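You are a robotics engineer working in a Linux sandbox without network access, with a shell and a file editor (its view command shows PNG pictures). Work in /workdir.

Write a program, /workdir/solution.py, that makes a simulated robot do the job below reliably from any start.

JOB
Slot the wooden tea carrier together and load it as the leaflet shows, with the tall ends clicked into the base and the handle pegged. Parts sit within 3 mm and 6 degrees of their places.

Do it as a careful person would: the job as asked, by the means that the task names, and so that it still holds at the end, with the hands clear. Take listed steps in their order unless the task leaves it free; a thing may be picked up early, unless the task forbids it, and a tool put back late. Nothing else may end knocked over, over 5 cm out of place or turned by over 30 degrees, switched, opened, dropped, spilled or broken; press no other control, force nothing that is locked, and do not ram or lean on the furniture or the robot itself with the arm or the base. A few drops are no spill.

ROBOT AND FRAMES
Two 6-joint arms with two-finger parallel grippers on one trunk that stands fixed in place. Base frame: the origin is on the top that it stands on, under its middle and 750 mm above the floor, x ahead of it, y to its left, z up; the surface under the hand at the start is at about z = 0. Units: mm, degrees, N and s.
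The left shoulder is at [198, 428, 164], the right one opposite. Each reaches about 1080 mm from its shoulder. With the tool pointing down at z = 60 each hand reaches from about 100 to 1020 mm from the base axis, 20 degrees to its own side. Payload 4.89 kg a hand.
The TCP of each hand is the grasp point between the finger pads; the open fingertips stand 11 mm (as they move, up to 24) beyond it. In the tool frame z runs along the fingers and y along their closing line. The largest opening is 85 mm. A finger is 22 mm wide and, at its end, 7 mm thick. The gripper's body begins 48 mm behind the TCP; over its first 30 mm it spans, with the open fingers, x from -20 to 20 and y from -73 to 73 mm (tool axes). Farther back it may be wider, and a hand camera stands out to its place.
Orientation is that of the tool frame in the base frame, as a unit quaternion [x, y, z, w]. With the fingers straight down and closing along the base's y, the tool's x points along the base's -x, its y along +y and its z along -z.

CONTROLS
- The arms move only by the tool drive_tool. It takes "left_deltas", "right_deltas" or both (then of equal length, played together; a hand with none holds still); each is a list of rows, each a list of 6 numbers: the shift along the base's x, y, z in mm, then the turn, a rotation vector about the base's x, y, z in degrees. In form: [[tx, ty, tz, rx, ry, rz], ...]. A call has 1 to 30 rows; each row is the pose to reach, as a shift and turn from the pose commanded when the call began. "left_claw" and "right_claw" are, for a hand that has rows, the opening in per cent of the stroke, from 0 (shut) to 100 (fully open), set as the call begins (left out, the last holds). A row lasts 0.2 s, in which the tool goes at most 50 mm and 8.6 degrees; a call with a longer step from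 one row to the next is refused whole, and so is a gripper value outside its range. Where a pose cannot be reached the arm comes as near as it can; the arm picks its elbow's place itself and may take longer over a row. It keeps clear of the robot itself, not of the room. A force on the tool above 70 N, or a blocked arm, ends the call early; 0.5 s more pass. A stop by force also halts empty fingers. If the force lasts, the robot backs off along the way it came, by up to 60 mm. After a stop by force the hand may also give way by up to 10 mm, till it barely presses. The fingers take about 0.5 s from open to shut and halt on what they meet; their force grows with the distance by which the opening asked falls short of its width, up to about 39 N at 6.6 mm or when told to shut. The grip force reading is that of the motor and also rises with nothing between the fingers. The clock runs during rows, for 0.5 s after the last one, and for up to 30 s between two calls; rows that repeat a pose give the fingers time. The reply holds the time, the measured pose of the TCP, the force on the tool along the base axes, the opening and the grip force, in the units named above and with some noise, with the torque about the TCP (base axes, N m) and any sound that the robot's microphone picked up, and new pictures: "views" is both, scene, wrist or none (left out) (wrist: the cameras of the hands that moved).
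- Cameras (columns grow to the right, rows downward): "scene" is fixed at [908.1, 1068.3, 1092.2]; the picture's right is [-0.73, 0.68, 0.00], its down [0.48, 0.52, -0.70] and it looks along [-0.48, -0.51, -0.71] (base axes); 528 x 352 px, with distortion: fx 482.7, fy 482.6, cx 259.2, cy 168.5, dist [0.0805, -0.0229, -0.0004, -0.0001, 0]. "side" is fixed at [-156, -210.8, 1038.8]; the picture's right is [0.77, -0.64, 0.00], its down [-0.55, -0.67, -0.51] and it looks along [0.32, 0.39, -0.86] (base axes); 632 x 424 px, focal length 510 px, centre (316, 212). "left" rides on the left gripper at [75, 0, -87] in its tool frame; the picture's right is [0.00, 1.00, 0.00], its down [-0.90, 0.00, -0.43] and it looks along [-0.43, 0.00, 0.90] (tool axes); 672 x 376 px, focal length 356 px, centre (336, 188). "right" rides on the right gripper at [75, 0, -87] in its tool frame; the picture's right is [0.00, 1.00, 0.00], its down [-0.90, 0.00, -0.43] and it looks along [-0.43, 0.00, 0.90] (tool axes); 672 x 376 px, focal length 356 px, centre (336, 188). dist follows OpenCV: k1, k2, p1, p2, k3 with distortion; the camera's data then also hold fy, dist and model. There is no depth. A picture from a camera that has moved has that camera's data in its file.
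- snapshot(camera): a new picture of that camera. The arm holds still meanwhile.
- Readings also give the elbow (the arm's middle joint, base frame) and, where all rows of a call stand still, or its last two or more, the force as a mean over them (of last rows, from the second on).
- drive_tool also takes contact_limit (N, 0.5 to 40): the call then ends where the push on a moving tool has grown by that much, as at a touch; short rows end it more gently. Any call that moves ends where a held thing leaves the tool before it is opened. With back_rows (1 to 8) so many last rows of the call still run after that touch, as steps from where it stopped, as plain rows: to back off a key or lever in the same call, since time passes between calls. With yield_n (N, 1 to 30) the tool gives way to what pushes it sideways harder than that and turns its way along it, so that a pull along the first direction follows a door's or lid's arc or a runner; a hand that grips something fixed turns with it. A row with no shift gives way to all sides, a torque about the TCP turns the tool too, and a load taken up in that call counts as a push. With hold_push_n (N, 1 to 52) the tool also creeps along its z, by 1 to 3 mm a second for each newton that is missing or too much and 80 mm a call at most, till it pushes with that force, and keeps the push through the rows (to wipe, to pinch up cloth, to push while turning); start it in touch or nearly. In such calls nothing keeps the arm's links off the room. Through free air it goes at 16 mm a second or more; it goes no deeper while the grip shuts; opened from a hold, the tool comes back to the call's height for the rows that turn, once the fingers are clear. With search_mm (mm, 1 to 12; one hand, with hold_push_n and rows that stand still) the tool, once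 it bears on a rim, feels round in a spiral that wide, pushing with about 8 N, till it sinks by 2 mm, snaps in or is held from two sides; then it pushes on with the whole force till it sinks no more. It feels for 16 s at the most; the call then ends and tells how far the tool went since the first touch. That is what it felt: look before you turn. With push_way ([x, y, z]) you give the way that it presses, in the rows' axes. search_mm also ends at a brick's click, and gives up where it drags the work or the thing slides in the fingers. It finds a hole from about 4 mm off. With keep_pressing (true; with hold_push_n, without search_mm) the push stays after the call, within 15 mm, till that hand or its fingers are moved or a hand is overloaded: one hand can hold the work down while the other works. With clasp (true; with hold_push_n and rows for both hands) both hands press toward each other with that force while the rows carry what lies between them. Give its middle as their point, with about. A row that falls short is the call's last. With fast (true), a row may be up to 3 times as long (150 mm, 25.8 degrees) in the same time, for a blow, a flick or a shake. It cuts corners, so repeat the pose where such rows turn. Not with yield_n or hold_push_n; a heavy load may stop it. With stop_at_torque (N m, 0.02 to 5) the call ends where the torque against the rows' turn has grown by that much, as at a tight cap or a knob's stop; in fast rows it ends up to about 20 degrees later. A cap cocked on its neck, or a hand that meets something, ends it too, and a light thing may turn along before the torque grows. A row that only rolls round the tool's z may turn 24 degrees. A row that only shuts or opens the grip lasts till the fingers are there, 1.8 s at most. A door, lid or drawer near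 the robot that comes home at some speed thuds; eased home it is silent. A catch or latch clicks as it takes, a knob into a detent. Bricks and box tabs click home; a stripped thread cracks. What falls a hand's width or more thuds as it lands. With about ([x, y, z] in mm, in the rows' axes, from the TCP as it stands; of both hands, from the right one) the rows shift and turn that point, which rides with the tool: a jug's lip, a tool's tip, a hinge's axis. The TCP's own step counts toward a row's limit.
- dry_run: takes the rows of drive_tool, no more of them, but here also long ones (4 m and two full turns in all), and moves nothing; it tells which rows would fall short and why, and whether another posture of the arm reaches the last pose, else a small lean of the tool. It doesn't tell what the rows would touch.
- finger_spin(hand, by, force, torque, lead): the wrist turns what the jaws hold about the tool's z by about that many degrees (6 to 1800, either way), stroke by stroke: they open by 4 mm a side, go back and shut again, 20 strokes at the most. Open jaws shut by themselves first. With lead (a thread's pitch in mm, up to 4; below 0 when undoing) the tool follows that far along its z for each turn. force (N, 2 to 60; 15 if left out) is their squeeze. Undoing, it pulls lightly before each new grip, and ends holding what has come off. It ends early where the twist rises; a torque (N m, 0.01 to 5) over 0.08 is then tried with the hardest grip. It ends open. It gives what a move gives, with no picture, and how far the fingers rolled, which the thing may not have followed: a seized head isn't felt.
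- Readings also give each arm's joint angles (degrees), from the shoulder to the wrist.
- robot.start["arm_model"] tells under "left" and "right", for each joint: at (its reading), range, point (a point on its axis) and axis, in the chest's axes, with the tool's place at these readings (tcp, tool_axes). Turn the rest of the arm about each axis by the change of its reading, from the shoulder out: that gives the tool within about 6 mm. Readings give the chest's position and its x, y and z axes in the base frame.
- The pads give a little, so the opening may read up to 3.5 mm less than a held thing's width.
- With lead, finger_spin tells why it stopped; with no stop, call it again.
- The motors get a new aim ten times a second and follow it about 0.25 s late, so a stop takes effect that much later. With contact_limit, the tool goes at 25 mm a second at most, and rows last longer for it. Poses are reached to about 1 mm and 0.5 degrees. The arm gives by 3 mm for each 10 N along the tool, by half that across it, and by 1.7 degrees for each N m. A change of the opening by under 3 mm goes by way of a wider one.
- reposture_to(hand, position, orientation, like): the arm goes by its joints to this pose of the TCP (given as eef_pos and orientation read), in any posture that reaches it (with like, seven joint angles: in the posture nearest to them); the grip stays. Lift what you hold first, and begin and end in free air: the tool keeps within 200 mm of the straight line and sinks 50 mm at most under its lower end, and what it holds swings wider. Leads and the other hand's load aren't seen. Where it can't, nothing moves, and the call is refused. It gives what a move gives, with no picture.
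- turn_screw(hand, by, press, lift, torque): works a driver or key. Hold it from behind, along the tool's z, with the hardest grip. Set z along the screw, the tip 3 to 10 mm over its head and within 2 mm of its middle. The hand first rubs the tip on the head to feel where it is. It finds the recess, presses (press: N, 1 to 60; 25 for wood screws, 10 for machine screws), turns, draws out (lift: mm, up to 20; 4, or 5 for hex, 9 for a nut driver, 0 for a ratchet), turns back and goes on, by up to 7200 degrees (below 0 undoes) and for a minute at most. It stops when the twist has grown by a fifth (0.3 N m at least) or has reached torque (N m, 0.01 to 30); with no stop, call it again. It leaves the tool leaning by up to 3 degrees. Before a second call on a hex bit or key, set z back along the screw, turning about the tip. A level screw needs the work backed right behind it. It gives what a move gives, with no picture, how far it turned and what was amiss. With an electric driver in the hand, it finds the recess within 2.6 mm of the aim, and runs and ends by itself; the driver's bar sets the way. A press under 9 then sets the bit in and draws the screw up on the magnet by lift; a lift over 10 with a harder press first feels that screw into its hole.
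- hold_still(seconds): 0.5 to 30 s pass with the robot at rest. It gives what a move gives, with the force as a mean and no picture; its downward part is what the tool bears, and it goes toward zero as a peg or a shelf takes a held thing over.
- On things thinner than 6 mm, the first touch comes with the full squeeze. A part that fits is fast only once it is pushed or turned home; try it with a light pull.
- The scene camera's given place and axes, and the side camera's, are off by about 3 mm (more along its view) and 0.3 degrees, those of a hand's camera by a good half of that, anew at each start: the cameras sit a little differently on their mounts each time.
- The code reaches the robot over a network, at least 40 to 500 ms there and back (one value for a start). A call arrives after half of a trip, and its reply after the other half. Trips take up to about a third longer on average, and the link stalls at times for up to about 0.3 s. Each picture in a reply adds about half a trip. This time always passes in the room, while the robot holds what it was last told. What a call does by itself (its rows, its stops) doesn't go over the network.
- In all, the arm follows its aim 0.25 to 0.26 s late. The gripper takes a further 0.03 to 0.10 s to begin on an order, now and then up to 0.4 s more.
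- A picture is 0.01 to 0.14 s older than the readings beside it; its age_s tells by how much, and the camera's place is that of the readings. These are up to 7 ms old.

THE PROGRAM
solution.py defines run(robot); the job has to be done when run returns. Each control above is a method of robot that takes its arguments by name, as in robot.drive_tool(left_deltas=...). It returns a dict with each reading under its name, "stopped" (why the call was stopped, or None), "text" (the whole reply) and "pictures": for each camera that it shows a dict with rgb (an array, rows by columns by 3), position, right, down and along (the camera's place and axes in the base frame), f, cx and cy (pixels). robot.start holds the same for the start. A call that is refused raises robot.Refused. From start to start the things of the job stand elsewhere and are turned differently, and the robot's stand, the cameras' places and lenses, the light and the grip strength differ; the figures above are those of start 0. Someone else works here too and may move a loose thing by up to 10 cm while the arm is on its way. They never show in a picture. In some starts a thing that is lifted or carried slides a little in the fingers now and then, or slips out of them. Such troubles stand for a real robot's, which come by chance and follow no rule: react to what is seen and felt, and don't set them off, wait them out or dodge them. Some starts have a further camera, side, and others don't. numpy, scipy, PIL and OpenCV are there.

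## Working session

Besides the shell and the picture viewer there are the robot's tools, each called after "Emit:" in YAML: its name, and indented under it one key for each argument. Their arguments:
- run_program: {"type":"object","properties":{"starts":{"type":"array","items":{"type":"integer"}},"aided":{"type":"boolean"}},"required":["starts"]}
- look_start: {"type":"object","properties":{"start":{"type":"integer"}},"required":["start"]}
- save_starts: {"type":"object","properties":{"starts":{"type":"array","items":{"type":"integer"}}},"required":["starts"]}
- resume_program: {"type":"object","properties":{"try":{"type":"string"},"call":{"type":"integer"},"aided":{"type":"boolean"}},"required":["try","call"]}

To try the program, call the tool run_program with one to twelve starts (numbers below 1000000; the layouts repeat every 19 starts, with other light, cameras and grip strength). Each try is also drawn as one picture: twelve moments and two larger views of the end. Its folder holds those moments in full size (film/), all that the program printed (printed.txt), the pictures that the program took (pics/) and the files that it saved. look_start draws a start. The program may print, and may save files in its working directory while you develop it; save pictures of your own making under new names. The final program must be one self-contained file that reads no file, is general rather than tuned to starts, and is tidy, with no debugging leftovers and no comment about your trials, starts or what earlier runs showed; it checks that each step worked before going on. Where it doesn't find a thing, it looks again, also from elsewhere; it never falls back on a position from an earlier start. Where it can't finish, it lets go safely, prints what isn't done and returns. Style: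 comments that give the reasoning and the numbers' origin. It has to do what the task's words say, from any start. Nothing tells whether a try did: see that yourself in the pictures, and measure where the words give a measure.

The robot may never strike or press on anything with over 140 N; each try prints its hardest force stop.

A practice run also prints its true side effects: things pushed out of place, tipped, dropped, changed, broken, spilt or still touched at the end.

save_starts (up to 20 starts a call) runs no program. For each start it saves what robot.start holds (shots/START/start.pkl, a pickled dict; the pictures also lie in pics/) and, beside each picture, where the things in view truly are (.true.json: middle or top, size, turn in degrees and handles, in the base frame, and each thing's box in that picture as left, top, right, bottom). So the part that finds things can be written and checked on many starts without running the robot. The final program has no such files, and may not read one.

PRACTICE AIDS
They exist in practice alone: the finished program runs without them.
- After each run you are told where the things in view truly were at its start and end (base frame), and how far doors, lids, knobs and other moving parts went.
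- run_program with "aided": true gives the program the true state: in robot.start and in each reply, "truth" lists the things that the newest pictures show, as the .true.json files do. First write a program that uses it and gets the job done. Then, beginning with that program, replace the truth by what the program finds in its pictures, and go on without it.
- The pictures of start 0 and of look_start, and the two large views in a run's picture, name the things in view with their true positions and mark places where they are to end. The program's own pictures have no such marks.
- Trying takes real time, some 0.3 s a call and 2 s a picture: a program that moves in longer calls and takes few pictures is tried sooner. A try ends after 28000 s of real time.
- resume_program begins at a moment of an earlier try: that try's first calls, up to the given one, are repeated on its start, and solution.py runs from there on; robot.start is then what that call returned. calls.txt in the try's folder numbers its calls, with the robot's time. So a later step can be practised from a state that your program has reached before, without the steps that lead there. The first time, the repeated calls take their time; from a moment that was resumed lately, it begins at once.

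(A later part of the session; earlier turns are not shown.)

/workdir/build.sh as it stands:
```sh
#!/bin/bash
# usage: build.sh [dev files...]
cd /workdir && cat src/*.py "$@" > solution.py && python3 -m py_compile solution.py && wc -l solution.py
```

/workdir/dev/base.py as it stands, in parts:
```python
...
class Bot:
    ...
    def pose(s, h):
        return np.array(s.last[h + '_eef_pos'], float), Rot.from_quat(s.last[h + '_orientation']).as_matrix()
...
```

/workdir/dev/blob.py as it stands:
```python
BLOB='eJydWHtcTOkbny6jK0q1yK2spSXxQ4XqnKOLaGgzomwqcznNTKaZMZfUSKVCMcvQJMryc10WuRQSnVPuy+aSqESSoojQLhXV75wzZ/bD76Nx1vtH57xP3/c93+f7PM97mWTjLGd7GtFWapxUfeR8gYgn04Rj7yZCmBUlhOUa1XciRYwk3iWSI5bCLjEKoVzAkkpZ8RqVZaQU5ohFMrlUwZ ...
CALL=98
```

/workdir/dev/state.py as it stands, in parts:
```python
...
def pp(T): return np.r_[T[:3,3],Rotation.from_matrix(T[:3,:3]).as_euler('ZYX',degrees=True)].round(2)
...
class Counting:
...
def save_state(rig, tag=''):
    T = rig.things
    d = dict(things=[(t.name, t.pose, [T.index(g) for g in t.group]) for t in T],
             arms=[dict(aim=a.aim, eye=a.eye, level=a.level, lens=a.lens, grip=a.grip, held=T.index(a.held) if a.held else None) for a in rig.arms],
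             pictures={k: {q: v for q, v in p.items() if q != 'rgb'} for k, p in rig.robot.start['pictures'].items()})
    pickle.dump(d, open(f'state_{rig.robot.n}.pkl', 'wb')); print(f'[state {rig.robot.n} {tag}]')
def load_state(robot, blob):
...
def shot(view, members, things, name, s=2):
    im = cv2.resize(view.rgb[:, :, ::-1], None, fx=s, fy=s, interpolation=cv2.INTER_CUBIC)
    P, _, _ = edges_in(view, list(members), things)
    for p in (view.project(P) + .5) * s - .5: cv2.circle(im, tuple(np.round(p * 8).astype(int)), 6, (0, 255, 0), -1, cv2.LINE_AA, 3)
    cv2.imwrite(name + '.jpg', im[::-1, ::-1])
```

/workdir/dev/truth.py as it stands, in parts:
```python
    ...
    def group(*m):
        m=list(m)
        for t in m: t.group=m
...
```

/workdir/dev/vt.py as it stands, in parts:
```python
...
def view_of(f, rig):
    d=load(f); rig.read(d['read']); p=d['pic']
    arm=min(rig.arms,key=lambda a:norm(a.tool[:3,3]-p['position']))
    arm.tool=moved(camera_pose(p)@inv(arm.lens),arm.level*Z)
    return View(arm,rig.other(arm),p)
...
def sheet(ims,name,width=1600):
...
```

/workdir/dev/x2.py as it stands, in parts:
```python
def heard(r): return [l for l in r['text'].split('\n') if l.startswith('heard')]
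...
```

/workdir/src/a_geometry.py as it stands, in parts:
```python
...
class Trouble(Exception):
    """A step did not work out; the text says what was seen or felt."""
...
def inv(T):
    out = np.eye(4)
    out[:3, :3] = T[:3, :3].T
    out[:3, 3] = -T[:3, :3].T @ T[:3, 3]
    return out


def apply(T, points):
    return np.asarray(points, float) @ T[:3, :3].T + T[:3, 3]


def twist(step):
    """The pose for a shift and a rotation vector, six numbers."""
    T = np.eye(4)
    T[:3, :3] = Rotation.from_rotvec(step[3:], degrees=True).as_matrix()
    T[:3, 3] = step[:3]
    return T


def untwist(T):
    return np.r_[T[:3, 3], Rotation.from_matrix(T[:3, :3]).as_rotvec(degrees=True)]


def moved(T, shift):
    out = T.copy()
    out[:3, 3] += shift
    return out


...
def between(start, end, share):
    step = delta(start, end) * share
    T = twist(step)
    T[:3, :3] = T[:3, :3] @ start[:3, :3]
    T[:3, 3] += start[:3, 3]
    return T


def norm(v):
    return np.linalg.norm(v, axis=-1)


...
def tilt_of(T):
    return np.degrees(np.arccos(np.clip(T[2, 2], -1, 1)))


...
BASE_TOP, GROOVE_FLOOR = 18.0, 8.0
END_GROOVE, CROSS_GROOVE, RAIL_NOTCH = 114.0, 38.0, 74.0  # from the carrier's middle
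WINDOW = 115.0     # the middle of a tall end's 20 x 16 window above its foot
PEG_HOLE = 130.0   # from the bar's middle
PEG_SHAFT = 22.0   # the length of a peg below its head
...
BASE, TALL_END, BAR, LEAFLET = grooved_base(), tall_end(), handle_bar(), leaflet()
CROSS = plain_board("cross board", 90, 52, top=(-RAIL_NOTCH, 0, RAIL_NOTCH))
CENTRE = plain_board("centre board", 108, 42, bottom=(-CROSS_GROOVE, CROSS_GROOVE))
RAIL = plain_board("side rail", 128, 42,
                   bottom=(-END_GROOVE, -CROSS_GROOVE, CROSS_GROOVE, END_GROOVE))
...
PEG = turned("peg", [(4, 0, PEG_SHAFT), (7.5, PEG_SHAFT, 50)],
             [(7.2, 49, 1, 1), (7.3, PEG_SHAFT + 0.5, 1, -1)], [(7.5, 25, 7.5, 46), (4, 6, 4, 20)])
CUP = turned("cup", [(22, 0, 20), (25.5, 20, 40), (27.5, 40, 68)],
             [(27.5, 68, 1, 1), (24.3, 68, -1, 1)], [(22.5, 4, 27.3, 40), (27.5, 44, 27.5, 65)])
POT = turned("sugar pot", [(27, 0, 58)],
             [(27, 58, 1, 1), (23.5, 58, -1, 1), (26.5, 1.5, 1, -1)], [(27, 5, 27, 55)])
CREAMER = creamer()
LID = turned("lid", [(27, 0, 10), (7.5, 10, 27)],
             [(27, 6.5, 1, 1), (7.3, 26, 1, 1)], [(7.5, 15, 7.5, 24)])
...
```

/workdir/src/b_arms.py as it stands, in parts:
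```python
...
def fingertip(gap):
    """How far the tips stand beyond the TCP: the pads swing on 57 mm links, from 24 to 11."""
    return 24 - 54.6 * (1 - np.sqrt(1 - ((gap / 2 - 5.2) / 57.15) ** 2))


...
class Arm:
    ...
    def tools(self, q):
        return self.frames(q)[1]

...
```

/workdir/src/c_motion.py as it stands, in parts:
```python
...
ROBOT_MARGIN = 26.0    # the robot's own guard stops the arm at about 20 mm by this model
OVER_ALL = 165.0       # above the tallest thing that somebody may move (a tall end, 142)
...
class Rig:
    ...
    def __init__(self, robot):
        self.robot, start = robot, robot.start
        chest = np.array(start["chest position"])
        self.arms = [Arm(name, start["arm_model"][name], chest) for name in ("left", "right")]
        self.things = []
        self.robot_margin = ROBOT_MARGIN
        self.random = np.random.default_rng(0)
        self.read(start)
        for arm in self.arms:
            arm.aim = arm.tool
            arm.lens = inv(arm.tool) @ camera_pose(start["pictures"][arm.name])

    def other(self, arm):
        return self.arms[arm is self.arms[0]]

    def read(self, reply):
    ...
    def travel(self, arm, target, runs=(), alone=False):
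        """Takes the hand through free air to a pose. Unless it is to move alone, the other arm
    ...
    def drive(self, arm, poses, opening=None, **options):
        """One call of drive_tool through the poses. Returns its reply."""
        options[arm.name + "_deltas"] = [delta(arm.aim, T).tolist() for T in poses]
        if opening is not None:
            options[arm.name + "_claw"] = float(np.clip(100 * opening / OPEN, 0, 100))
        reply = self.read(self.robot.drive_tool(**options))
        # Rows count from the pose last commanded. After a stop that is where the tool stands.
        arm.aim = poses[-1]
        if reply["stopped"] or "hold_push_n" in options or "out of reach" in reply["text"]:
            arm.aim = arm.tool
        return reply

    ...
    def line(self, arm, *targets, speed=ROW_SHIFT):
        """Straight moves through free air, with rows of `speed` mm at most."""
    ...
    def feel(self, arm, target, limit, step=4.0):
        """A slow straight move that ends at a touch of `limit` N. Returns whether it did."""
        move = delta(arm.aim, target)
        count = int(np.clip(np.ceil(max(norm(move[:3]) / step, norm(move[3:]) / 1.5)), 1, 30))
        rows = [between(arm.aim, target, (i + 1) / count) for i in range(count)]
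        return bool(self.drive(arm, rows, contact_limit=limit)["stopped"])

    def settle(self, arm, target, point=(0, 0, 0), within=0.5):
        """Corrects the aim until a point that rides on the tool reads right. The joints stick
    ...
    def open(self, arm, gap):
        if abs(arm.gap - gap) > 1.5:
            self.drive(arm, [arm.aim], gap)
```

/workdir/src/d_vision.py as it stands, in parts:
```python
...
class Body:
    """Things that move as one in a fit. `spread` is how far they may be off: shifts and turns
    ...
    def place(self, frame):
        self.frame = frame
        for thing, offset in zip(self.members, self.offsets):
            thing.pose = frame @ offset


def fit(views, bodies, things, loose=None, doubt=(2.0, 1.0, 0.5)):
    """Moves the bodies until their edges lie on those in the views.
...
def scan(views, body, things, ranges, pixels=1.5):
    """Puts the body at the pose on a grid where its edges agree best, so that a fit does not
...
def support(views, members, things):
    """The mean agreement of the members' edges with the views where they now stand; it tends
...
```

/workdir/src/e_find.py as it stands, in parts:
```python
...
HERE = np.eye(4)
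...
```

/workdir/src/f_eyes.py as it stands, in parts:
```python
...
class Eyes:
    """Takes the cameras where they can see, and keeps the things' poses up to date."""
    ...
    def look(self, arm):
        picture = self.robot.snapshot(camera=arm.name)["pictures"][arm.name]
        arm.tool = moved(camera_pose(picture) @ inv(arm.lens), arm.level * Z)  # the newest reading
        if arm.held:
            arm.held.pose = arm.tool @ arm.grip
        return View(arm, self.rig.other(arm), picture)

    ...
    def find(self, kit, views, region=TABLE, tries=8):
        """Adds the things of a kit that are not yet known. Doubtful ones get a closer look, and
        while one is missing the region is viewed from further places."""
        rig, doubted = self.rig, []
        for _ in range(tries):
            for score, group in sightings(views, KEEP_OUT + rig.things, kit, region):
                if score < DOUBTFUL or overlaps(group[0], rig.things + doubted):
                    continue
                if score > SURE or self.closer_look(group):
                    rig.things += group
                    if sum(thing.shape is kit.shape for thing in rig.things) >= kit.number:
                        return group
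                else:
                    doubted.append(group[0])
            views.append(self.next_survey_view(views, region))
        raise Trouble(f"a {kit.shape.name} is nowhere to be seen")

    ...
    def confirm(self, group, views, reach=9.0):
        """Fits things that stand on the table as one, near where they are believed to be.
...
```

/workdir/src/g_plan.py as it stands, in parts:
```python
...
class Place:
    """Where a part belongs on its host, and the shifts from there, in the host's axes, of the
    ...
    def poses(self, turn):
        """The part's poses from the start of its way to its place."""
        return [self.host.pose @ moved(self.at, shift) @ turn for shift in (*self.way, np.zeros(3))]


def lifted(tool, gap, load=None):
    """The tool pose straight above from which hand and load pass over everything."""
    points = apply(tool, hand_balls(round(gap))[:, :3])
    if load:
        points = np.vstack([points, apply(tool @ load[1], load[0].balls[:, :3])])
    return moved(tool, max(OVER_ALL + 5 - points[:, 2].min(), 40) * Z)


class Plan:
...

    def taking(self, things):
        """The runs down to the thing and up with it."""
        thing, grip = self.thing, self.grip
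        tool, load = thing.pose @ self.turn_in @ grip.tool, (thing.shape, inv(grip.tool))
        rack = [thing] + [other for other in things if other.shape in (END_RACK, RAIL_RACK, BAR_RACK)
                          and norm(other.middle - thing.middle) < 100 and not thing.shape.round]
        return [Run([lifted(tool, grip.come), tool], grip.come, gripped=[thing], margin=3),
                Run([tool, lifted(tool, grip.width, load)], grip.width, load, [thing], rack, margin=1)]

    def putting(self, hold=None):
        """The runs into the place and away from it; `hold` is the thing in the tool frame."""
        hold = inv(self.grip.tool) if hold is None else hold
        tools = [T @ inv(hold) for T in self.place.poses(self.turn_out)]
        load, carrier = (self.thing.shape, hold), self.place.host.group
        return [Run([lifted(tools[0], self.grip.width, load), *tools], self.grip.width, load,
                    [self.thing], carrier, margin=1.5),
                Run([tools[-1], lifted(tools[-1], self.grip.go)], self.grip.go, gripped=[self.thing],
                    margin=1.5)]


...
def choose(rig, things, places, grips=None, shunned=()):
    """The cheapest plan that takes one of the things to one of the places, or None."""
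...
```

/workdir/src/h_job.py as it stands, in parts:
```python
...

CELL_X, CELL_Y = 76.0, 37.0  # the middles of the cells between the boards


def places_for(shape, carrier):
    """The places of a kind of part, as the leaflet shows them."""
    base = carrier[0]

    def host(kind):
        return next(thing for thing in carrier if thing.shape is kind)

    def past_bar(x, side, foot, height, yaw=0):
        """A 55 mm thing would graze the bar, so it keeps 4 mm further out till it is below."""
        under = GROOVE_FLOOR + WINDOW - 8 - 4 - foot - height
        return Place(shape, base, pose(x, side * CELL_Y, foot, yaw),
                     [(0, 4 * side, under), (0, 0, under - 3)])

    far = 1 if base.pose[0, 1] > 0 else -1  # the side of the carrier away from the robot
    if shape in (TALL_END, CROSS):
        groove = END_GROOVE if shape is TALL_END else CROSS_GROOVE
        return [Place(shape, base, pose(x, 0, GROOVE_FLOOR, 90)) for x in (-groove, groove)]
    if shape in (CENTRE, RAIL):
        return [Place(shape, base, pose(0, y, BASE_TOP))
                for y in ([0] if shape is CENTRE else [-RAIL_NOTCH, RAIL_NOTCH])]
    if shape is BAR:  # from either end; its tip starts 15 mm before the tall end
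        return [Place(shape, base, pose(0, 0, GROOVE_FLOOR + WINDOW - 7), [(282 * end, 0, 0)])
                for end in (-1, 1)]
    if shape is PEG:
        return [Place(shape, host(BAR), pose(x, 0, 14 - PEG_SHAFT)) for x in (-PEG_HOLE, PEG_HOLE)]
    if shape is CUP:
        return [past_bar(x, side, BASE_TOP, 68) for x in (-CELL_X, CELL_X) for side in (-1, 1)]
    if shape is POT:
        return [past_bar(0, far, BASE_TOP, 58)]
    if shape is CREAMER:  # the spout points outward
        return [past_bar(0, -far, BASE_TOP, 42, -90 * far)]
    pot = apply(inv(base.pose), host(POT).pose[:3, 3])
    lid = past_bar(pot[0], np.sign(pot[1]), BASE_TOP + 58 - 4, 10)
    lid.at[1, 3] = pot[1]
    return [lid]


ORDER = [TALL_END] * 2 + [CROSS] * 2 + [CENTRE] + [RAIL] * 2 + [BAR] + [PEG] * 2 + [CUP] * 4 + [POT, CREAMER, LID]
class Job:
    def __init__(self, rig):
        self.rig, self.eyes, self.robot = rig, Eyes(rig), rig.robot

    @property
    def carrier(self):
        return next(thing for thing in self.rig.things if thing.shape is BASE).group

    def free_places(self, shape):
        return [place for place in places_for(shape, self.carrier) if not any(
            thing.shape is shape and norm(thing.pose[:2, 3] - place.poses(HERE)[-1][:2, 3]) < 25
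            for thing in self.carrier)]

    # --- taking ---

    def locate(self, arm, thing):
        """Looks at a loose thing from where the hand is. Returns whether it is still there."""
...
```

```bash
cd /workdir
python3 - <<'EOF'
s=open('src/c_motion.py').read()
s=s.replace('''        self.robot_margin = ROBOT_MARGIN
''','''        self.robot_margin = ROBOT_MARGIN
        self.heard = []
''')
s=s.replace('''        # Rows count from the pose last commanded.''','''        self.heard += [line for line in reply["text"].splitlines() if line.startswith("heard")]
        # Rows count from the pose last commanded.''')
open('src/c_motion.py','w').write(s)

s=open('src/h_job.py').read()
s=s[:s.index("CELL_X, CELL_Y")]+'''CELL_X, CELL_Y = 76.0, 37.0  # the middles of the cells between the boards
BAR_LEVEL = GROOVE_FLOOR + WINDOW - 8  # the windows' sill
CARRIER_TOP = GROOVE_FLOOR + 134
ORDER = [TALL_END] * 2 + [CROSS] * 2 + [CENTRE] + [RAIL] * 2 + [BAR] + [PEG] * 2 + [CUP] * 4 + [POT, CREAMER, LID]
CROCKERY = CUP, POT, CREAMER, LID
PUSH = {TALL_END: 16, CROSS: 8, CENTRE: 10, RAIL: 10, PEG: 12, LID: 3}  # the catch takes at 9 N


def places_for(shape, carrier):
    """The places of a kind of part, as the leaflet shows them. Each way starts where the part
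    is still some 10 mm clear of everything, for it to be measured there."""
    base = carrier[0]

    def host(kind):
        return next(thing for thing in carrier if thing.shape is kind)

    def from_above(on, at, *heights):
        return Place(shape, on, at, [height * Z for height in heights])

    def past_bar(x, y, foot, height, yaw=0):
        """A 55 mm thing would graze the bar, so it keeps 4 mm further out till it is below."""
        under, out = BAR_LEVEL - 4 - foot - height, 4 * np.sign(y)
        return Place(shape, base, pose(x, y, foot, yaw),
                     [(0, out, CARRIER_TOP + 10 - foot), (0, out, under), (0, 0, under - 3)])

    far = 1 if base.pose[0, 1] > 0 else -1  # the side of the carrier away from the robot
    if shape in (TALL_END, CROSS):
        groove = END_GROOVE if shape is TALL_END else CROSS_GROOVE
        return [from_above(base, pose(x, 0, GROOVE_FLOOR, 90), 24, 15) for x in (-groove, groove)]
    if shape is CENTRE:  # it has 2 mm of room at either end between the tall ends
        return [from_above(base, pose(0, 0, BASE_TOP), CARRIER_TOP + 12 - BASE_TOP, 46)]
    if shape is RAIL:
        return [from_above(base, pose(0, y, BASE_TOP), 56, 46) for y in (-RAIL_NOTCH, RAIL_NOTCH)]
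    if shape is BAR:  # from either end
        return [Place(shape, base, pose(0, 0, BAR_LEVEL + 1), [(282 * end, 0, 0)]) for end in (-1, 1)]
    if shape is PEG:
        return [from_above(host(BAR), pose(x, 0, 14 - PEG_SHAFT), 36, 26) for x in (-PEG_HOLE, PEG_HOLE)]
    if shape is CUP:
        return [past_bar(x, y, BASE_TOP, 68) for x in (-CELL_X, CELL_X) for y in (-CELL_Y, CELL_Y)]
    if shape is POT:
        return [past_bar(0, far * CELL_Y, BASE_TOP, 58)]
    if shape is CREAMER:  # the spout points outward
        return [past_bar(0, -far * CELL_Y, BASE_TOP, 42, -90 * far)]
    return [past_bar(*apply(inv(base.pose), host(POT).pose[:3, 3])[:2], BASE_TOP + 58 - 4, 10)]


class Job:
    def __init__(self, rig):
        self.rig, self.eyes, self.robot = rig, Eyes(rig), rig.robot

    @property
    def carrier(self):
        return next(thing for thing in self.rig.things if thing.shape is BASE).group

    def loose(self, shape):
        return [thing for thing in self.rig.things if thing.shape is shape and thing not in self.carrier]

    def free_places(self, shape):
        return [place for place in places_for(shape, self.carrier) if not any(
            thing.shape is shape and norm(thing.pose[:2, 3] - place.poses(HERE)[-1][:2, 3]) < 25
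            for thing in self.carrier)]

    # --- taking ---

    def locate(self, arm, thing):
        """Looks at a loose thing from where the hand is. Returns whether it is still there."""
        views = [self.eyes.look(arm)]
        if not self.eyes.confirm(thing.group, views):
            return False
        if len(thing.group) > 1:  # a board has some play in its rack, the centre board a lot
            body = Body([thing], [5, 0.3, 0.1, 1.0, 0.1, 0.2])
            scan(views, body, self.rig.things, [20 if thing.shape is CENTRE else 2, 0, 0, 0, 0, 0])
            fit(views, [body], self.rig.things)
        return True

    def take(self, plan):
        rig, arm, thing, grip = self.rig, plan.arm, plan.thing, plan.grip
        runs = plan.taking(rig.things)
        rig.open(arm, grip.come)
        rig.travel(arm, runs[0].poses[0], runs)
        if not self.locate(arm, thing):
            raise Trouble("moved")
        tool = plan.taking(rig.things)[0].poses[-1]
        tips = apply(tool, (0, 0, fingertip(grip.come)))[2]
        above = apply(thing.pose, thing.shape.high * Z)[2] + 10 - tips
        rig.line(arm, moved(tool, max(arm.tool[2, 3] - tool[2, 3], above) * Z), moved(tool, above * Z))
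        if not self.locate(arm, thing):
            raise Trouble("moved")
        down, up = plan.taking(rig.things)
        tool = down.poses[-1]
        rig.settle(arm, moved(tool, above * Z), within=0.8)
        if rig.feel(arm, moved(arm.aim, -above * Z), 5):
            raise Trouble("touched")
        rig.drive(arm, [arm.aim], 0)
        hold = inv(arm.tool) @ thing.pose
        print("hold off", untwist(hold @ plan.turn_in @ grip.tool), arm.gap)
        if not -4 < arm.gap - grip.width < 4:
            raise Trouble("gap")
        thing.group.remove(thing)
        thing.group = [thing]
        # The pads centre the thing and square it to themselves; the rest stays as it was seen.
        off = untwist(hold @ plan.turn_in @ grip.tool) * (1, 0, 1, 0, 1, 0)
        arm.held, arm.grip = thing, twist(off) @ inv(grip.tool)
        rig.line(arm, moved(arm.aim, 20 * Z), speed=12)
        rig.line(arm, up.poses[-1])

    # --- placing ---

    def side_view(self, plan):
        """The other hand's picture of the held part and its joint. The holding hand's own camera
        lies in the plane in which a part can slide between the pads, and sees little of that."""
        arm, thing = plan.arm, plan.thing
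        corners = itertools.product(*zip(thing.shape.low, thing.shape.high))
        points = np.vstack([apply(thing.pose, list(corners)), apply(plan.goal, thing.shape.middle)])
        if thing.shape is BAR:
            points[-1] = apply(plan.goal, thing.shape.middle) + 0.4 * (thing.middle - points[-1])
        across = np.degrees(np.arctan2(arm.tool[1, 1], arm.tool[0, 1]))
        distances = (200, 250, 320) if thing.shape is PEG else (280, 340, 400)
        return self.eyes.view_of([self.rig.other(arm)], points, distances, (35, 45, 55),
                                 (across, across + 180), [thing], plan.putting(arm.grip))

    def measure(self, plan, views):
        """Fits the carrier and the held part together to views of both."""
        things, arm, held, host = self.rig.things, plan.arm, plan.thing, plan.place.host
        carrier = Body([thing for thing in self.carrier if not thing.shape.round and thing.shape is not BAR],
                       [4, 4, 1, 0.1, 0.1, 2])
        riders = [(thing, inv(carrier.frame) @ thing.pose) for thing in self.carrier if thing not in carrier.members]
        play = 1.5 if held.shape.round else 0.15
        part = Body([held], [3, play, 3, play, 3, play], arm.tool)
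        scan(views, part, things, [6, 0, 6, 0, 6, 0])
        fit(views, [carrier, part], things, self.rig.other(arm), (3, 2, 1, 0.5))
        for thing, offset in riders:
            thing.pose = carrier.frame @ offset
        if host.shape is BAR:
            fit(views, [Body([host], [3, 1, 0.3, 0.1, 0.1, 0.3])], things)
        print("  carrier", pp(self.carrier[0].pose), round(carrier.share, 2), "part", untwist(inv(arm.tool) @ part.frame),
              round(part.share, 2), round(support(views, [held], things), 2))
        arm.grip = inv(arm.tool) @ held.pose

    def lower(self, plan):
        """Lowers the held part into its place by feel. Returns whether it got home."""
        rig, arm, shape = self.rig, plan.arm, plan.thing.shape
        *way, home = plan.putting(arm.grip)[0].poses[1:]
        foot, down = arm.grip[:3, 3], [0, 0, -1]

        def short():
            return plan.thing.pose[2, 3] - plan.goal[2, 3]

        if shape in (CENTRE, *CROCKERY):
            rig.settle(arm, way[0], foot, 0.8)
        for tool in way[1:]:
            if rig.feel(arm, tool, 5):
                return False
        rig.settle(arm, way[-1], foot, 0.4 if shape in PUSH else 0.8)
        rig.heard.clear()
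        touched = rig.feel(arm, moved(arm.aim, -(short() + 5) * Z), 5 if shape in PUSH else 3, 2)
        print("  touch", touched, pp(inv(plan.goal) @ plan.thing.pose), rig.heard)
        if shape in PUSH and short() > 2.5:
            rig.drive(arm, [arm.aim] * 2, hold_push_n=PUSH[shape], push_way=down, search_mm=3)
        elif shape in PUSH:
            rig.drive(arm, [arm.aim] * 5, hold_push_n=PUSH[shape], push_way=down)
        print("  pushed", pp(inv(plan.goal) @ plan.thing.pose), rig.heard)
        return short() < 3.5 and tilt_of(inv(plan.goal) @ plan.thing.pose) < 1.5

    def slide(self, plan):
        rig, arm = self.rig, plan.arm
        start, home = plan.putting(arm.grip)[0].poses[1:]
        rig.settle(arm, start, apply(arm.grip, (149, 0, 7)))
        for share in (0.25, 0.5, 0.75, 1):
            touched = rig.feel(arm, between(start, home, share), 6)
            print("  slid", touched, pp(inv(plan.goal) @ plan.thing.pose), arm.force)
            if touched:
                return False
        return True

    def put(self, plan):
        rig, arm, thing = self.rig, plan.arm, plan.thing
        runs = plan.putting(arm.grip)
        rig.travel(arm, runs[0].poses[0], runs)
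        if not self.eyes.confirm(self.carrier, [self.eyes.look(arm)]):
            raise Trouble("carrier moved")
        observer = None
        for attempt in range(4):
            rig.line(arm, plan.putting(arm.grip)[0].poses[1], speed=20)
            views = [self.eyes.look(arm)]
            if thing.shape not in CROCKERY:
                observer = self.eyes.look(observer.arm) if observer else self.side_view(plan)
                views += [observer] if observer else []
            self.measure(plan, views)
            for k, v in enumerate(views): shot(v, self.carrier + [thing], rig.things, f'm{self.robot.n}_{k}')
            if self.slide(plan) if thing.shape is BAR else self.lower(plan):
                break
        else:
            raise Trouble(f"the {thing.name} does not go into its place")
        rig.open(arm, plan.grip.go)
        arm.held, thing.group = None, self.carrier
        thing.group.append(thing)
        rig.line(arm, moved(arm.aim, 30 * Z), speed=10)
        rig.line(arm, lifted(arm.aim, arm.gap))
        thing.pose = plan.goal
        views = [self.eyes.look(a) for a in [arm] + ([observer.arm] if observer else [])]
        self.check(thing, views, arm)
        print("  sits", pp(inv(plan.goal) @ thing.pose), round(support(views, [thing], rig.things), 2))
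        for k, v in enumerate(views): shot(v, self.carrier, rig.things, f'c{self.robot.n}_{k}')

    def check(self, thing, views, arm):
        things = self.rig.things
        carrier = Body([t for t in self.carrier if t is not thing], [4, 4, 1, 0.1, 0.1, 2])
        part = Body([thing], [3, 3, 3, 3, 3, 3])
        fit(views, [carrier, part], things, self.rig.other(arm), (3, 2, 1, 0.5))
'''
open('src/h_job.py','w').write(s)
s=open('src/g_plan.py').read()
s=s.replace('''    def taking(self, things):''','''    @property
    def goal(self):
        return self.place.poses(self.turn_out)[-1]

    def taking(self, things):''')
s=s.replace("[lifted(tools[0], self.grip.width, load), *tools]","[lifted(tools[0], self.grip.width, load), *tools]")
s=s.replace("max(OVER_ALL + 5 - points[:, 2].min(), 40)","max(OVER_ALL + 5 - points[:, 2].min(), 5)")
open('src/g_plan.py','w').write(s)
EOF
./blob.sh runs/011_start0 41
cat > dev/x4.py <<'EOF'

def run(robot):
    robot = Counting(robot, CALL); rig = load_state(robot, BLOB); job = Job(rig)
    for shape in ORDER[len(job.carrier) - 1:STOP]:
        t = time.time()
        plan = choose(rig, job.loose(shape), job.free_places(shape))
        print(shape.name, plan.arm.name, round(plan.cost), pp(plan.grip.tool), 'planned in', round(time.time() - t))
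        job.take(plan); job.put(plan); save_state(rig, str(round(time.time() - t)))
EOF
echo "STOP=10" >> dev/blob.py; ./build.sh dev/state.py dev/blob.py dev/x4.py
```

```text
1974 solution.py
```

Emit:
resume_program:
  try: "011_start0"
  call: 41
  aided: true

```text
start 0: the program crashed; ended at 389 s after 164 calls; force stops 0; side effects: carrier middle is still touched; picture: runs/016_start0/film.png
truly, at the start (base frame, mm): grooved base middle [302.0, 192.0, 9.0], turned -91.0 degrees; cross board middle [357.0, 466.0, 31.0], turned -101.0 degrees; cross board middle [350.0, 427.0, 31.0], turned -101.0 degrees; centre board middle [400.0, -144.0, 26.0], turned -91.0 degrees; side rail middle [440.0, -145.0, 26.0], turned -91.0 degrees; side rail middle [480.0, -146.0, 26.0], turned -91.0 degrees; handle bar middle [335.0, 623.0, 31.0], turned 0.0 degrees; locking peg middle [192.0, 395.0, 25.0], turned 162.0 degrees; locking peg middle [148.0, 664.0, 25.0], turned -89.0 degrees; flowered tea cup middle [62.0, 114.0, 34.0], turned 114.0 degrees; flowered tea cup middle [150.0, -116.0, 34.0], turned 163.0 degrees; flowered tea cup middle [103.0, 213.0, 34.0], turned 177.0 degrees; flowered tea cup middle [290.0, -8.0, 34.0], turned 3.0 degrees; steel creamer middle [177.0, -272.0, 37.0], turned -113.0 degrees; blue sugar pot middle [311.0, -220.0, 29.0], turned 146.0 degrees; blue pot lid middle [70.0, 561.0, 14.0], turned -144.0 degrees
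truly, at the end (base frame, mm): grooved base middle [302.0, 193.0, 9.0], turned -91.0 degrees; cross board middle [302.0, 231.0, 34.0], turned -91.0 degrees; cross board middle [301.0, 155.0, 34.0], turned -91.0 degrees; centre board middle [302.0, 196.0, 157.0], turned -91.0 degrees; side rail middle [440.0, -145.0, 26.0], turned -91.0 degrees; side rail middle [480.0, -146.0, 26.0], turned -91.0 degrees; handle bar middle [335.0, 623.0, 31.0], turned 0.0 degrees; locking peg middle [192.0, 395.0, 25.0], turned 162.0 degrees; locking peg middle [148.0, 664.0, 25.0], turned -89.0 degrees; flowered tea cup middle [62.0, 114.0, 34.0], turned 114.0 degrees; flowered tea cup middle [150.0, -116.0, 34.0], turned 163.0 degrees; flowered tea cup middle [103.0, 213.0, 34.0], turned 177.0 degrees; flowered tea cup middle [290.0, -8.0, 34.0], turned 3.0 degrees; steel creamer middle [177.0, -272.0, 37.0], turned -113.0 degrees; blue sugar pot middle [311.0, -220.0, 29.0], turned 146.0 degrees; blue pot lid middle [70.0, 561.0, 14.0], turned -144.0 degrees
07  0.34 -0.02] 0.54
[state 70 36]
tall end left 2 [  0.   0. 118. 180.   0. 180.] planned in 0
hold off [-0.63 -0.19  0.3  -0.02  0.05  0.19] 8.2
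  carrier [302.63 193.17  -0.08  89.17  -0.03  -0.13] 0.97 part [-0.36  0.63  0.09 -0.2   0.04  0.09] 0.89 0.55
  touch True [-0.61  0.24  0.37 -0.18  0.11  0.18] ['heard: snap']
  pushed [-0.61  0.01  0.27  0.05  0.11  0.06] ['heard: snap']
  sits [-0.13  0.03  0.46  0.04  0.28 -0.04] 0.48
[state 97 33]
cross board left 24 [  0.   0.  44. 180.   0. 180.] planned in 6
hold off [ 0.34  1.38  0.26 -0.04  0.01  0.26] 8.1
  carrier [301.54 193.44  -0.42  89.08  -0.19  -0.19] 0.92 part [ 0.79  0.56  0.31 -0.03  0.12  0.11] 0.95 0.68
  carrier [301.59 193.46  -0.25  89.05  -0.2   -0.17] 0.92 part [ 0.1   0.41  0.14 -0.05 -0.12  0.09] 0.92 0.69
  touch True [-0.16 -0.41  0.28 -0.06  0.07 -0.  ] []
  pushed [ 0.24 -0.31  0.18 -0.06  0.07  0.11] []
  sits [ 0.    0.42 -0.09  0.04  0.19  0.76] 0.63
[state 129 44]
cross board left 24 [  0.   0.  44. 180.   0. 180.] planned in 3
hold off [ 0.22 -0.22  0.56  0.28 -0.15 -0.24] 8.0
  carrier [301.51 193.25   0.04  88.95   0.03  -0.27] 0.91 part [ 0.01  0.53 -0.48 -0.19  0.    0.24] 0.93 0.72
  touch True [ 1.12 -0.34  8.91 -0.33 -0.33 -0.01] []
  pushed [-0.44 -0.53  0.41 -0.21  0.47 -0.25] []
  sits [-0.41  0.21  0.05 -0.04  0.21  0.56] 0.63
[state 158 35]
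centre board right 16 [  0.   0.  42. 180.   0. 180.] planned in 2
hold off [-0.23  0.41  0.75  0.07  0.24 -0.17] 7.9
  carrier [302.08 192.25   0.03  89.29  -0.03  -0.23] 0.97 part [ 5.26 -0.3   0.54  0.19  0.05 -0.18] 0.78 0.45
  carrier [302.03 192.11   0.21  89.32  -0.05  -0.17] 0.95 part [ 7.33 -0.    1.06 -0.01  8.31 -0.01] 0.45 0.17
  carrier [302.16 192.46   0.04  89.26  -0.04  -0.22] 0.96 part [ 3.06 -0.03 -0.7  -0.01  1.34  0.03] 0.39 0.15
  carrier [302.22 192.62  -0.21  89.26  -0.06  -0.21] 0.97 part [-3.07 -0.17  2.21  0.07  8.08  0.18] 0.45 0.2
Traceback (most recent call last):
  File "solution.py", line 1974, in run
    job.take(plan); job.put(plan); save_state(rig, str(round(time.time() - t)))
                    ~~~~~~~^^^^^^
  File "solution.py", line 1903, in put
    raise Trouble(f"the {thing.name} does not go into its place")
<run_path>.Trouble: the centre board does not go into its place
```

```bash
cd /workdir; cat $(ls -d runs/* | tail -1)/printed.txt | head -c 6000
```

```text
tall end left 4 [  0.   0. 118. 180.   0. 180.] planned in 0
hold off [-0.14 -0.19  0.34  0.27  0.09  0.19] 8.3
  carrier [302.25 193.13  -0.15  89.11   0.04  -0.09] 0.99 part [-0.01  0.55 -0.11 -0.28 -0.03  0.13] 0.87 0.54
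  touch True [ 0.12 -0.15  9.2  -0.04 -0.08 -0.14] []
  pushed [-0.77  0.53  0.51 -0.04  0.15  0.43] ['heard: snap']
  sits [-0.27 -0.15  0.31  0.07  0.34 -0.02] 0.54
[state 70 36]
tall end left 2 [  0.   0. 118. 180.   0. 180.] planned in 0
hold off [-0.63 -0.19  0.3  -0.02  0.05  0.19] 8.2
  carrier [302.63 193.17  -0.08  89.17  -0.03  -0.13] 0.97 part [-0.36  0.63  0.09 -0.2   0.04  0.09] 0.89 0.55
  touch True [-0.61  0.24  0.37 -0.18  0.11  0.18] ['heard: snap']
  pushed [-0.61  0.01  0.27  0.05  0.11  0.06] ['heard: snap']
  sits [-0.13  0.03  0.46  0.04  0.28 -0.04] 0.48
[state 97 33]
cross board left 24 [  0.   0.  44. 180.   0. 180.] planned in 6
hold off [ 0.34  1.38  0.26 -0.04  0.01  0.26] 8.1
  carrier [301.54 193.44  -0.42  89.08  -0.19  -0.19] 0.92 part [ 0.79  0.56  0.31 -0.03  0.12  0.11] 0.95 0.68
  carrier [301.59 193.46  -0.25  89.05  -0.2   -0.17] 0.92 part [ 0.1   0.41  0.14 -0.05 -0.12  0.09] 0.92 0.69
  touch True [-0.16 -0.41  0.28 -0.06  0.07 -0.  ] []
  pushed [ 0.24 -0.31  0.18 -0.06  0.07  0.11] []
  sits [ 0.    0.42 -0.09  0.04  0.19  0.76] 0.63
[state 129 44]
cross board left 24 [  0.   0.  44. 180.   0. 180.] planned in 3
hold off [ 0.22 -0.22  0.56  0.28 -0.15 -0.24] 8.0
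  carrier [301.51 193.25   0.04  88.95   0.03  -0.27] 0.91 part [ 0.01  0.53 -0.48 -0.19  0.    0.24] 0.93 0.72
  touch True [ 1.12 -0.34  8.91 -0.33 -0.33 -0.01] []
  pushed [-0.44 -0.53  0.41 -0.21  0.47 -0.25] []
  sits [-0.41  0.21  0.05 -0.04  0.21  0.56] 0.63
[state 158 35]
centre board right 16 [  0.   0.  42. 180.   0. 180.] planned in 2
hold off [-0.23  0.41  0.75  0.07  0.24 -0.17] 7.9
  carrier [302.08 192.25   0.03  89.29  -0.03  -0.23] 0.97 part [ 5.26 -0.3   0.54  0.19  0.05 -0.18] 0.78 0.45
  carrier [302.03 192.11   0.21  89.32  -0.05  -0.17] 0.95 part [ 7.33 -0.    1.06 -0.01  8.31 -0.01] 0.45 0.17
  carrier [302.16 192.46   0.04  89.26  -0.04  -0.22] 0.96 part [ 3.06 -0.03 -0.7  -0.01  1.34  0.03] 0.39 0.15
  carrier [302.22 192.62  -0.21  89.26  -0.06  -0.21] 0.97 part [-3.07 -0.17  2.21  0.07  8.08  0.18] 0.45 0.2
Traceback (most recent call last):
  File "solution.py", line 1974, in run
    job.take(plan); job.put(plan); save_state(rig, str(round(time.time() - t)))
                    ~~~~~~~^^^^^^
  File "solution.py", line 1903, in put
    raise Trouble(f"the {thing.name} does not go into its place")
<run_path>.Trouble: the centre board does not go into its place
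```

```bash
cd /workdir; ls runs/016_start0/*.jpg | tr '\n' ' '; cat > dev/sheet.py <<'EOF'
import sys,cv2,numpy as np
# usage: sheet.py scale cols files...
s,c=float(sys.argv[1]),int(sys.argv[2]); ims=[cv2.imread(f) for f in sys.argv[3:]]
ims=[cv2.resize(i,None,fx=s,fy=s,interpolation=cv2.INTER_AREA) for i in ims]
for i,f in zip(ims,sys.argv[3:]): cv2.putText(i,f.split('/')[-1],(4,16),0,.5,(0,255,255))
H,W=max(i.shape[0] for i in ims),max(i.shape[1] for i in ims)
ims=[np.pad(i,((0,H-i.shape[0]+2),(0,W-i.shape[1]+2),(0,0))) for i in ims]
while len(ims)%c: ims.append(0*ims[0])
cv2.imwrite('/workdir/v/sv.png',np.vstack([np.hstack(ims[k:k+c]) for k in range(0,len(ims),c)]))
EOF
python3 dev/sheet.py 0.65 2 $(ls runs/016_start0/m1[7-9]*.jpg | head -4)
```

```text
runs/016_start0/c129_0.jpg runs/016_start0/c129_1.jpg runs/016_start0/c158_0.jpg runs/016_start0/c158_1.jpg runs/016_start0/c70_0.jpg runs/016_start0/c70_1.jpg runs/016_start0/c97_0.jpg runs/016_start0/c97_1.jpg runs/016_start0/m114_0.jpg runs/016_start0/m114_1.jpg runs/016_start0/m118_0.jpg runs/016_start0/m118_1.jpg runs/016_start0/m147_0.jpg runs/016_start0/m147_1.jpg runs/016_start0/m183_0.jpg runs/016_start0/m183_1.jpg runs/016_start0/m189_0.jpg runs/016_start0/m189_1.jpg runs/016_start0/m194_0.jpg runs/016_start0/m194_1.jpg runs/016_start0/m201_0.jpg runs/016_start0/m201_1.jpg runs/016_start0/m59_0.jpg runs/016_start0/m59_1.jpg runs/016_start0/m86_0.jpg runs/016_start0/m86_1.jpg 
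```

View /workdir/v/sv.png

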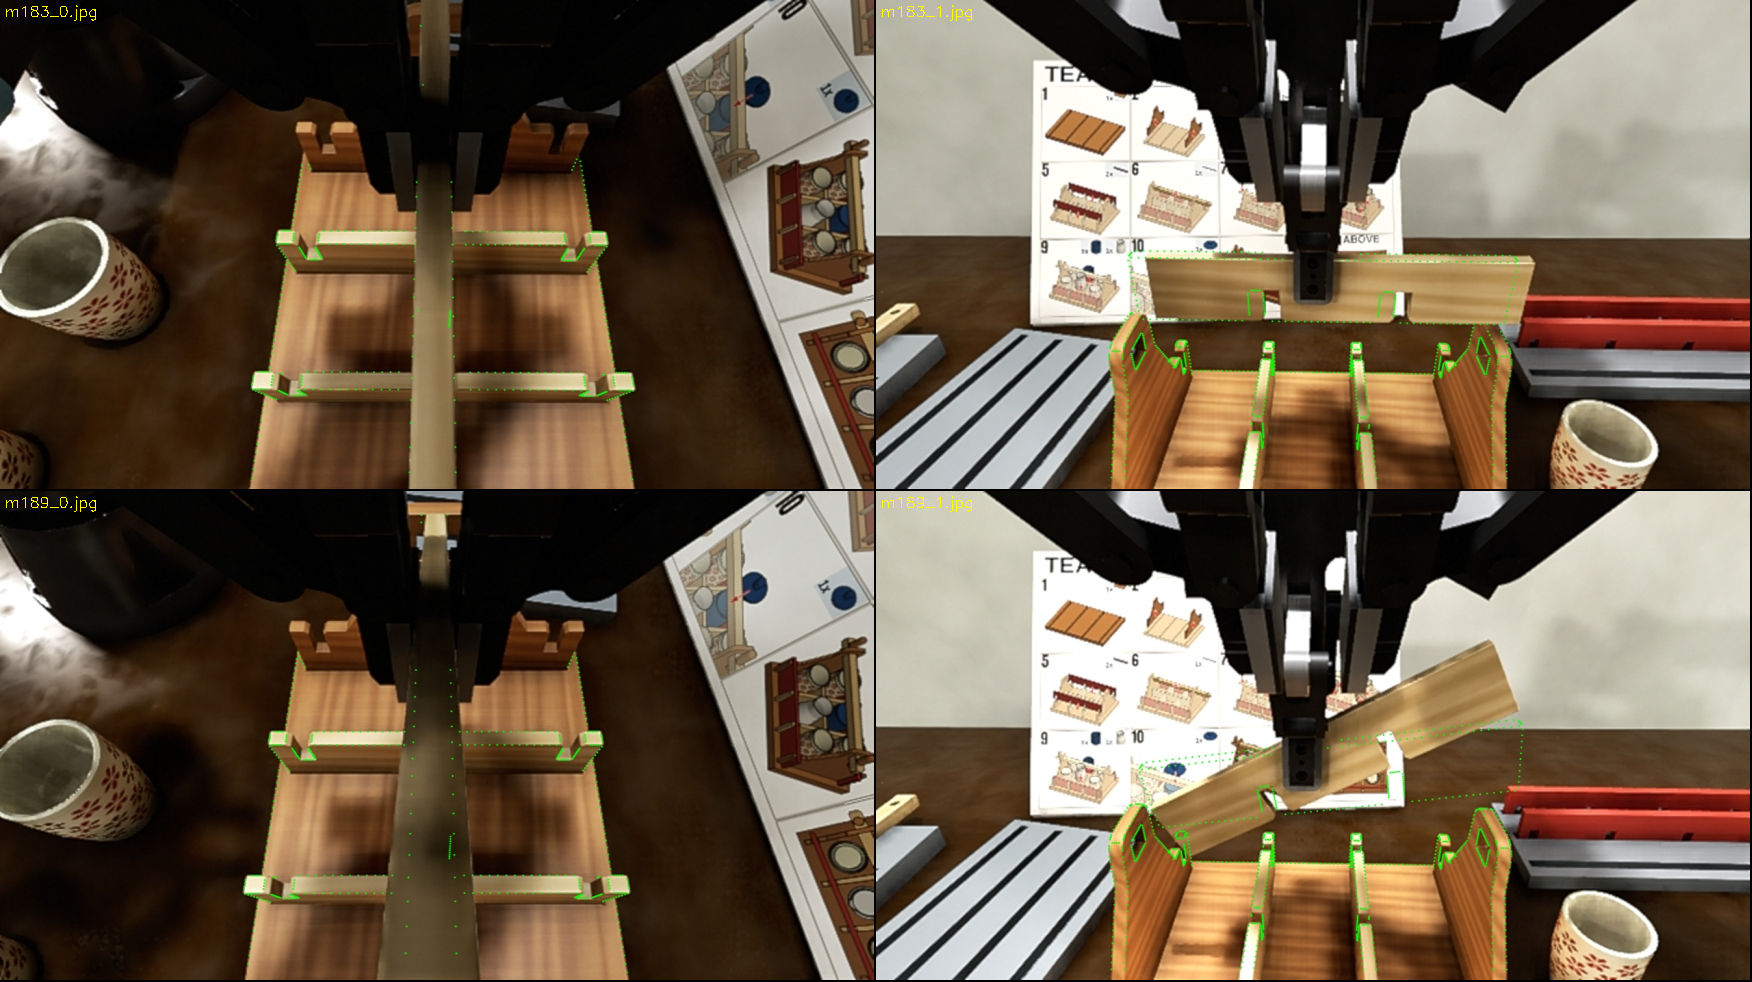

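```bash
cd /workdir; python3 - <<'EOF'
s=open('src/h_job.py').read()
s=s.replace('''        if len(thing.group) > 1:  # a board has some play in its rack, the centre board a lot
            body = Body([thing], [5, 0.3, 0.1, 1.0, 0.1, 0.2])
            scan(views, body, self.rig.things, [20 if thing.shape is CENTRE else 2, 0, 0, 0, 0, 0])
            fit(views, [body], self.rig.things)
''','''        if len(thing.group) > 1:  # a board has some play in its rack
            fit(views, [Body([thing], [0.3, 0.3, 0, 1, 0, 0.2])], self.rig.things)
''')
s=s.replace('''        scan(views, part, things, [6, 0, 6, 0, 6, 0])
        fit(views, [carrier, part], things, self.rig.other(arm), (3, 2, 1, 0.5))
''','''        fit(views, [carrier], things, self.rig.other(arm), (3, 2))
        find_in_hand(views, part, things)
        fit(views, [carrier, part], things, self.rig.other(arm))
''')
s=s.replace("            if rig.feel(arm, tool, 5):\n                return False","            if rig.feel(arm, tool, 2.5):\n                return False")
open('src/h_job.py','w').write(s)
s=open('src/e_find.py').read()
s+='''

def find_in_hand(views, body, things):
    """Puts a held thing, whose body has the tool's frame, where it shows best. Between the pads
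    it can only slide and turn in their plane; a small slide is likelier than a large one."""
    start, tried = body.frame, []
    for ranges, pixels in (([4, 0, 4, 0, 3, 0], 1.5), ([24, 0, 18, 0, 36, 0], 3.5)):
        body.place(start)
        scan(views, body, things, ranges, pixels)
        scan(views, body, things, [3, 0, 3, 0, 2, 0], 1.0)
        tried.append((support(views, body.members, things) - 0.05 * len(tried), body.frame))
    body.place(max(tried, key=lambda option: option[0])[1])
    body.prior = body.frame
'''
open('src/e_find.py','w').write(s)
s=open('src/f_eyes.py').read()
s=s.replace('''                    rig.things += group
''','''                    rig.things += group
                    for board in (thing for thing in group if thing.shape is CENTRE):
                        scan(views, Body([board], [1] * 6), rig.things, [20, 0, 0, 0, 0, 0], 0.7)  # its slot is long
''')
open('src/f_eyes.py','w').write(s)
EOF
./blob.sh runs/016_start0 158; echo "STOP=10" >> dev/blob.py; ./build.sh dev/state.py dev/blob.py dev/x4.py
```

```text
1988 solution.py
```

Emit:
resume_program:
  try: "016_start0"
  call: 158
  aided: true

```text
start 0: the program crashed; ended at 541 s after 119 calls; force stops 0; side effects: carrier handle is still touched; picture: runs/017_start0/film.png
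truly, at the start (base frame, mm): grooved base middle [302.0, 192.0, 9.0], turned -91.0 degrees; cross board middle [357.0, 466.0, 31.0], turned -101.0 degrees; cross board middle [350.0, 427.0, 31.0], turned -101.0 degrees; centre board middle [400.0, -144.0, 26.0], turned -91.0 degrees; side rail middle [440.0, -145.0, 26.0], turned -91.0 degrees; side rail middle [480.0, -146.0, 26.0], turned -91.0 degrees; handle bar middle [335.0, 623.0, 31.0], turned 0.0 degrees; locking peg middle [192.0, 395.0, 25.0], turned 162.0 degrees; locking peg middle [148.0, 664.0, 25.0], turned -89.0 degrees; flowered tea cup middle [62.0, 114.0, 34.0], turned 114.0 degrees; flowered tea cup middle [150.0, -116.0, 34.0], turned 163.0 degrees; flowered tea cup middle [103.0, 213.0, 34.0], turned 177.0 degrees; flowered tea cup middle [290.0, -8.0, 34.0], turned 3.0 degrees; steel creamer middle [177.0, -272.0, 37.0], turned -113.0 degrees; blue sugar pot middle [311.0, -220.0, 29.0], turned 146.0 degrees; blue pot lid middle [70.0, 561.0, 14.0], turned -144.0 degrees
truly, at the end (base frame, mm): grooved base middle [302.0, 192.0, 9.0], turned -91.0 degrees; cross board middle [302.0, 230.0, 34.0], turned -91.0 degrees; cross board middle [301.0, 154.0, 34.0], turned -91.0 degrees; centre board middle [301.0, 193.0, 39.0], turned -91.0 degrees; side rail middle [228.0, 193.0, 39.0], turned -91.0 degrees; side rail middle [375.0, 192.0, 39.0], turned -91.0 degrees; handle bar middle [298.0, -90.0, 175.0], turned -91.0 degrees; locking peg middle [192.0, 395.0, 25.0], turned 162.0 degrees; locking peg middle [148.0, 664.0, 25.0], turned -89.0 degrees; flowered tea cup middle [62.0, 114.0, 34.0], turned 114.0 degrees; flowered tea cup middle [150.0, -116.0, 34.0], turned 163.0 degrees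; flowered tea cup middle [103.0, 213.0, 34.0], turned 177.0 degrees; flowered tea cup middle [290.0, -8.0, 34.0], turned 3.0 degrees; steel creamer middle [177.0, -272.0, 37.0], turned -113.0 degrees; blue sugar pot middle [311.0, -220.0, 29.0], turned 146.0 degrees; blue pot lid middle [70.0, 561.0, 14.0], turned -144.0 degrees
centre board right 16 [  0.   0.  42. 180.   0. 180.] planned in 3
hold off [ 0.49  0.41  0.62 -0.01 -0.32 -0.11] 7.6
  carrier [302.11 192.14  -0.12  89.28  -0.02  -0.23] 0.96 part [-0.66 -0.14  0.64  0.22  0.13 -0.17] 0.92 0.67
  carrier [302.02 192.04  -0.05  89.26  -0.03  -0.22] 0.96 part [ 0.17 -0.32 -0.17  0.31 -0.18 -0.05] 0.93 0.67
  touch True [ 0.38  0.35 -0.43  0.15 -0.02  0.01] []
  pushed [ 0.48  0.25 -0.43  0.15 -0.02  0.01] []
  sits [-0.03 -0.37 -0.16  0.08  0.09 -1.16] 0.79
[state 203 93]
side rail right 16 [  0.   0.  42. 180.   0. 180.] planned in 6
hold off [ 0.49 -0.26 -0.18 -0.14 -0.08  0.08] 8.0
  carrier [301.86 191.97   0.31  89.25   0.01  -0.32] 0.97 part [-8.04 -0.33 -0.37  0.21 -0.09 -0.14] 0.92 0.65
  touch True [ 0.39 -0.   -0.58  0.    0.07  0.03] []
  pushed [ 0.39 -0.1  -0.68  0.    0.07  0.03] []
  sits [ 0.6  -0.8  -0.72  0.05 -0.   -1.29] 0.81
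[state 229 59]
side rail right 16 [  0.   0.  42. 180.   0. 180.] planned in 4
hold off [-0.18  0.38 -0.58 -0.47 -0.16  0.02] 8.1
  carrier [302.06 192.27   0.29  89.28  -0.03  -0.26] 0.97 part [ 4.2  -0.15 -0.45  0.25  0.22 -0.06] 0.96 0.68
  touch True [-0.66 -0.45  0.29  0.29  0.09 -0.32] []
  pushed [-0.7  -0.41  0.29  0.29  0.01 -0.4 ] []
  sits [-0.57 -1.28  0.17  0.2   0.05 -1.59] 0.79
[state 259 76]
handle bar left 9 [-137.    0.   22.  180.    0.  180.] planned in 1
hold off [-0.72 -0.65 -0.09  0.12 -0.34 -0.06] 17.9
Traceback (most recent call last):
  File "solution.py", line 1988, in run
    job.take(plan); job.put(plan); save_state(rig, str(round(time.time() - t)))
                    ~~~~~~~^^^^^^
  File "solution.py", line 1904, in put
    raise Trouble("carrier moved")
<run_path>.Trouble: carrier moved
```

```bash
cd /workdir; cat $(ls -d runs/* | tail -1)/printed.txt | head -c 1500
```

```text
centre board right 16 [  0.   0.  42. 180.   0. 180.] planned in 3
hold off [ 0.49  0.41  0.62 -0.01 -0.32 -0.11] 7.6
  carrier [302.11 192.14  -0.12  89.28  -0.02  -0.23] 0.96 part [-0.66 -0.14  0.64  0.22  0.13 -0.17] 0.92 0.67
  carrier [302.02 192.04  -0.05  89.26  -0.03  -0.22] 0.96 part [ 0.17 -0.32 -0.17  0.31 -0.18 -0.05] 0.93 0.67
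  touch True [ 0.38  0.35 -0.43  0.15 -0.02  0.01] []
  pushed [ 0.48  0.25 -0.43  0.15 -0.02  0.01] []
  sits [-0.03 -0.37 -0.16  0.08  0.09 -1.16] 0.79
[state 203 93]
side rail right 16 [  0.   0.  42. 180.   0. 180.] planned in 6
hold off [ 0.49 -0.26 -0.18 -0.14 -0.08  0.08] 8.0
  carrier [301.86 191.97   0.31  89.25   0.01  -0.32] 0.97 part [-8.04 -0.33 -0.37  0.21 -0.09 -0.14] 0.92 0.65
  touch True [ 0.39 -0.   -0.58  0.    0.07  0.03] []
  pushed [ 0.39 -0.1  -0.68  0.    0.07  0.03] []
  sits [ 0.6  -0.8  -0.72  0.05 -0.   -1.29] 0.81
[state 229 59]
side rail right 16 [  0.   0.  42. 180.   0. 180.] planned in 4
hold off [-0.18  0.38 -0.58 -0.47 -0.16  0.02] 8.1
  carrier [302.06 192.27   0.29  89.28  -0.03  -0.26] 0.97 part [ 4.2  -0.15 -0.45  0.25  0.22 -0.06] 0.96 0.68
  touch True [-0.66 -0.45  0.29  0.29  0.09 -0.32] []
  pushed [-0.7  -0.41  0.29  0.29  0.01 -0.4 ] []
  sits [-0.57 -1.28  0.17  0.2   0.05 -1.59] 0.79
[state 259 76]
handle bar left 9 [-137.    0.   22.  180.    0.  180.] planned in 1
hold off [-0.72 -0.65 -0.09  0.12 -0.34 -0.06] 17.9
Traceback (most recent call last):
```

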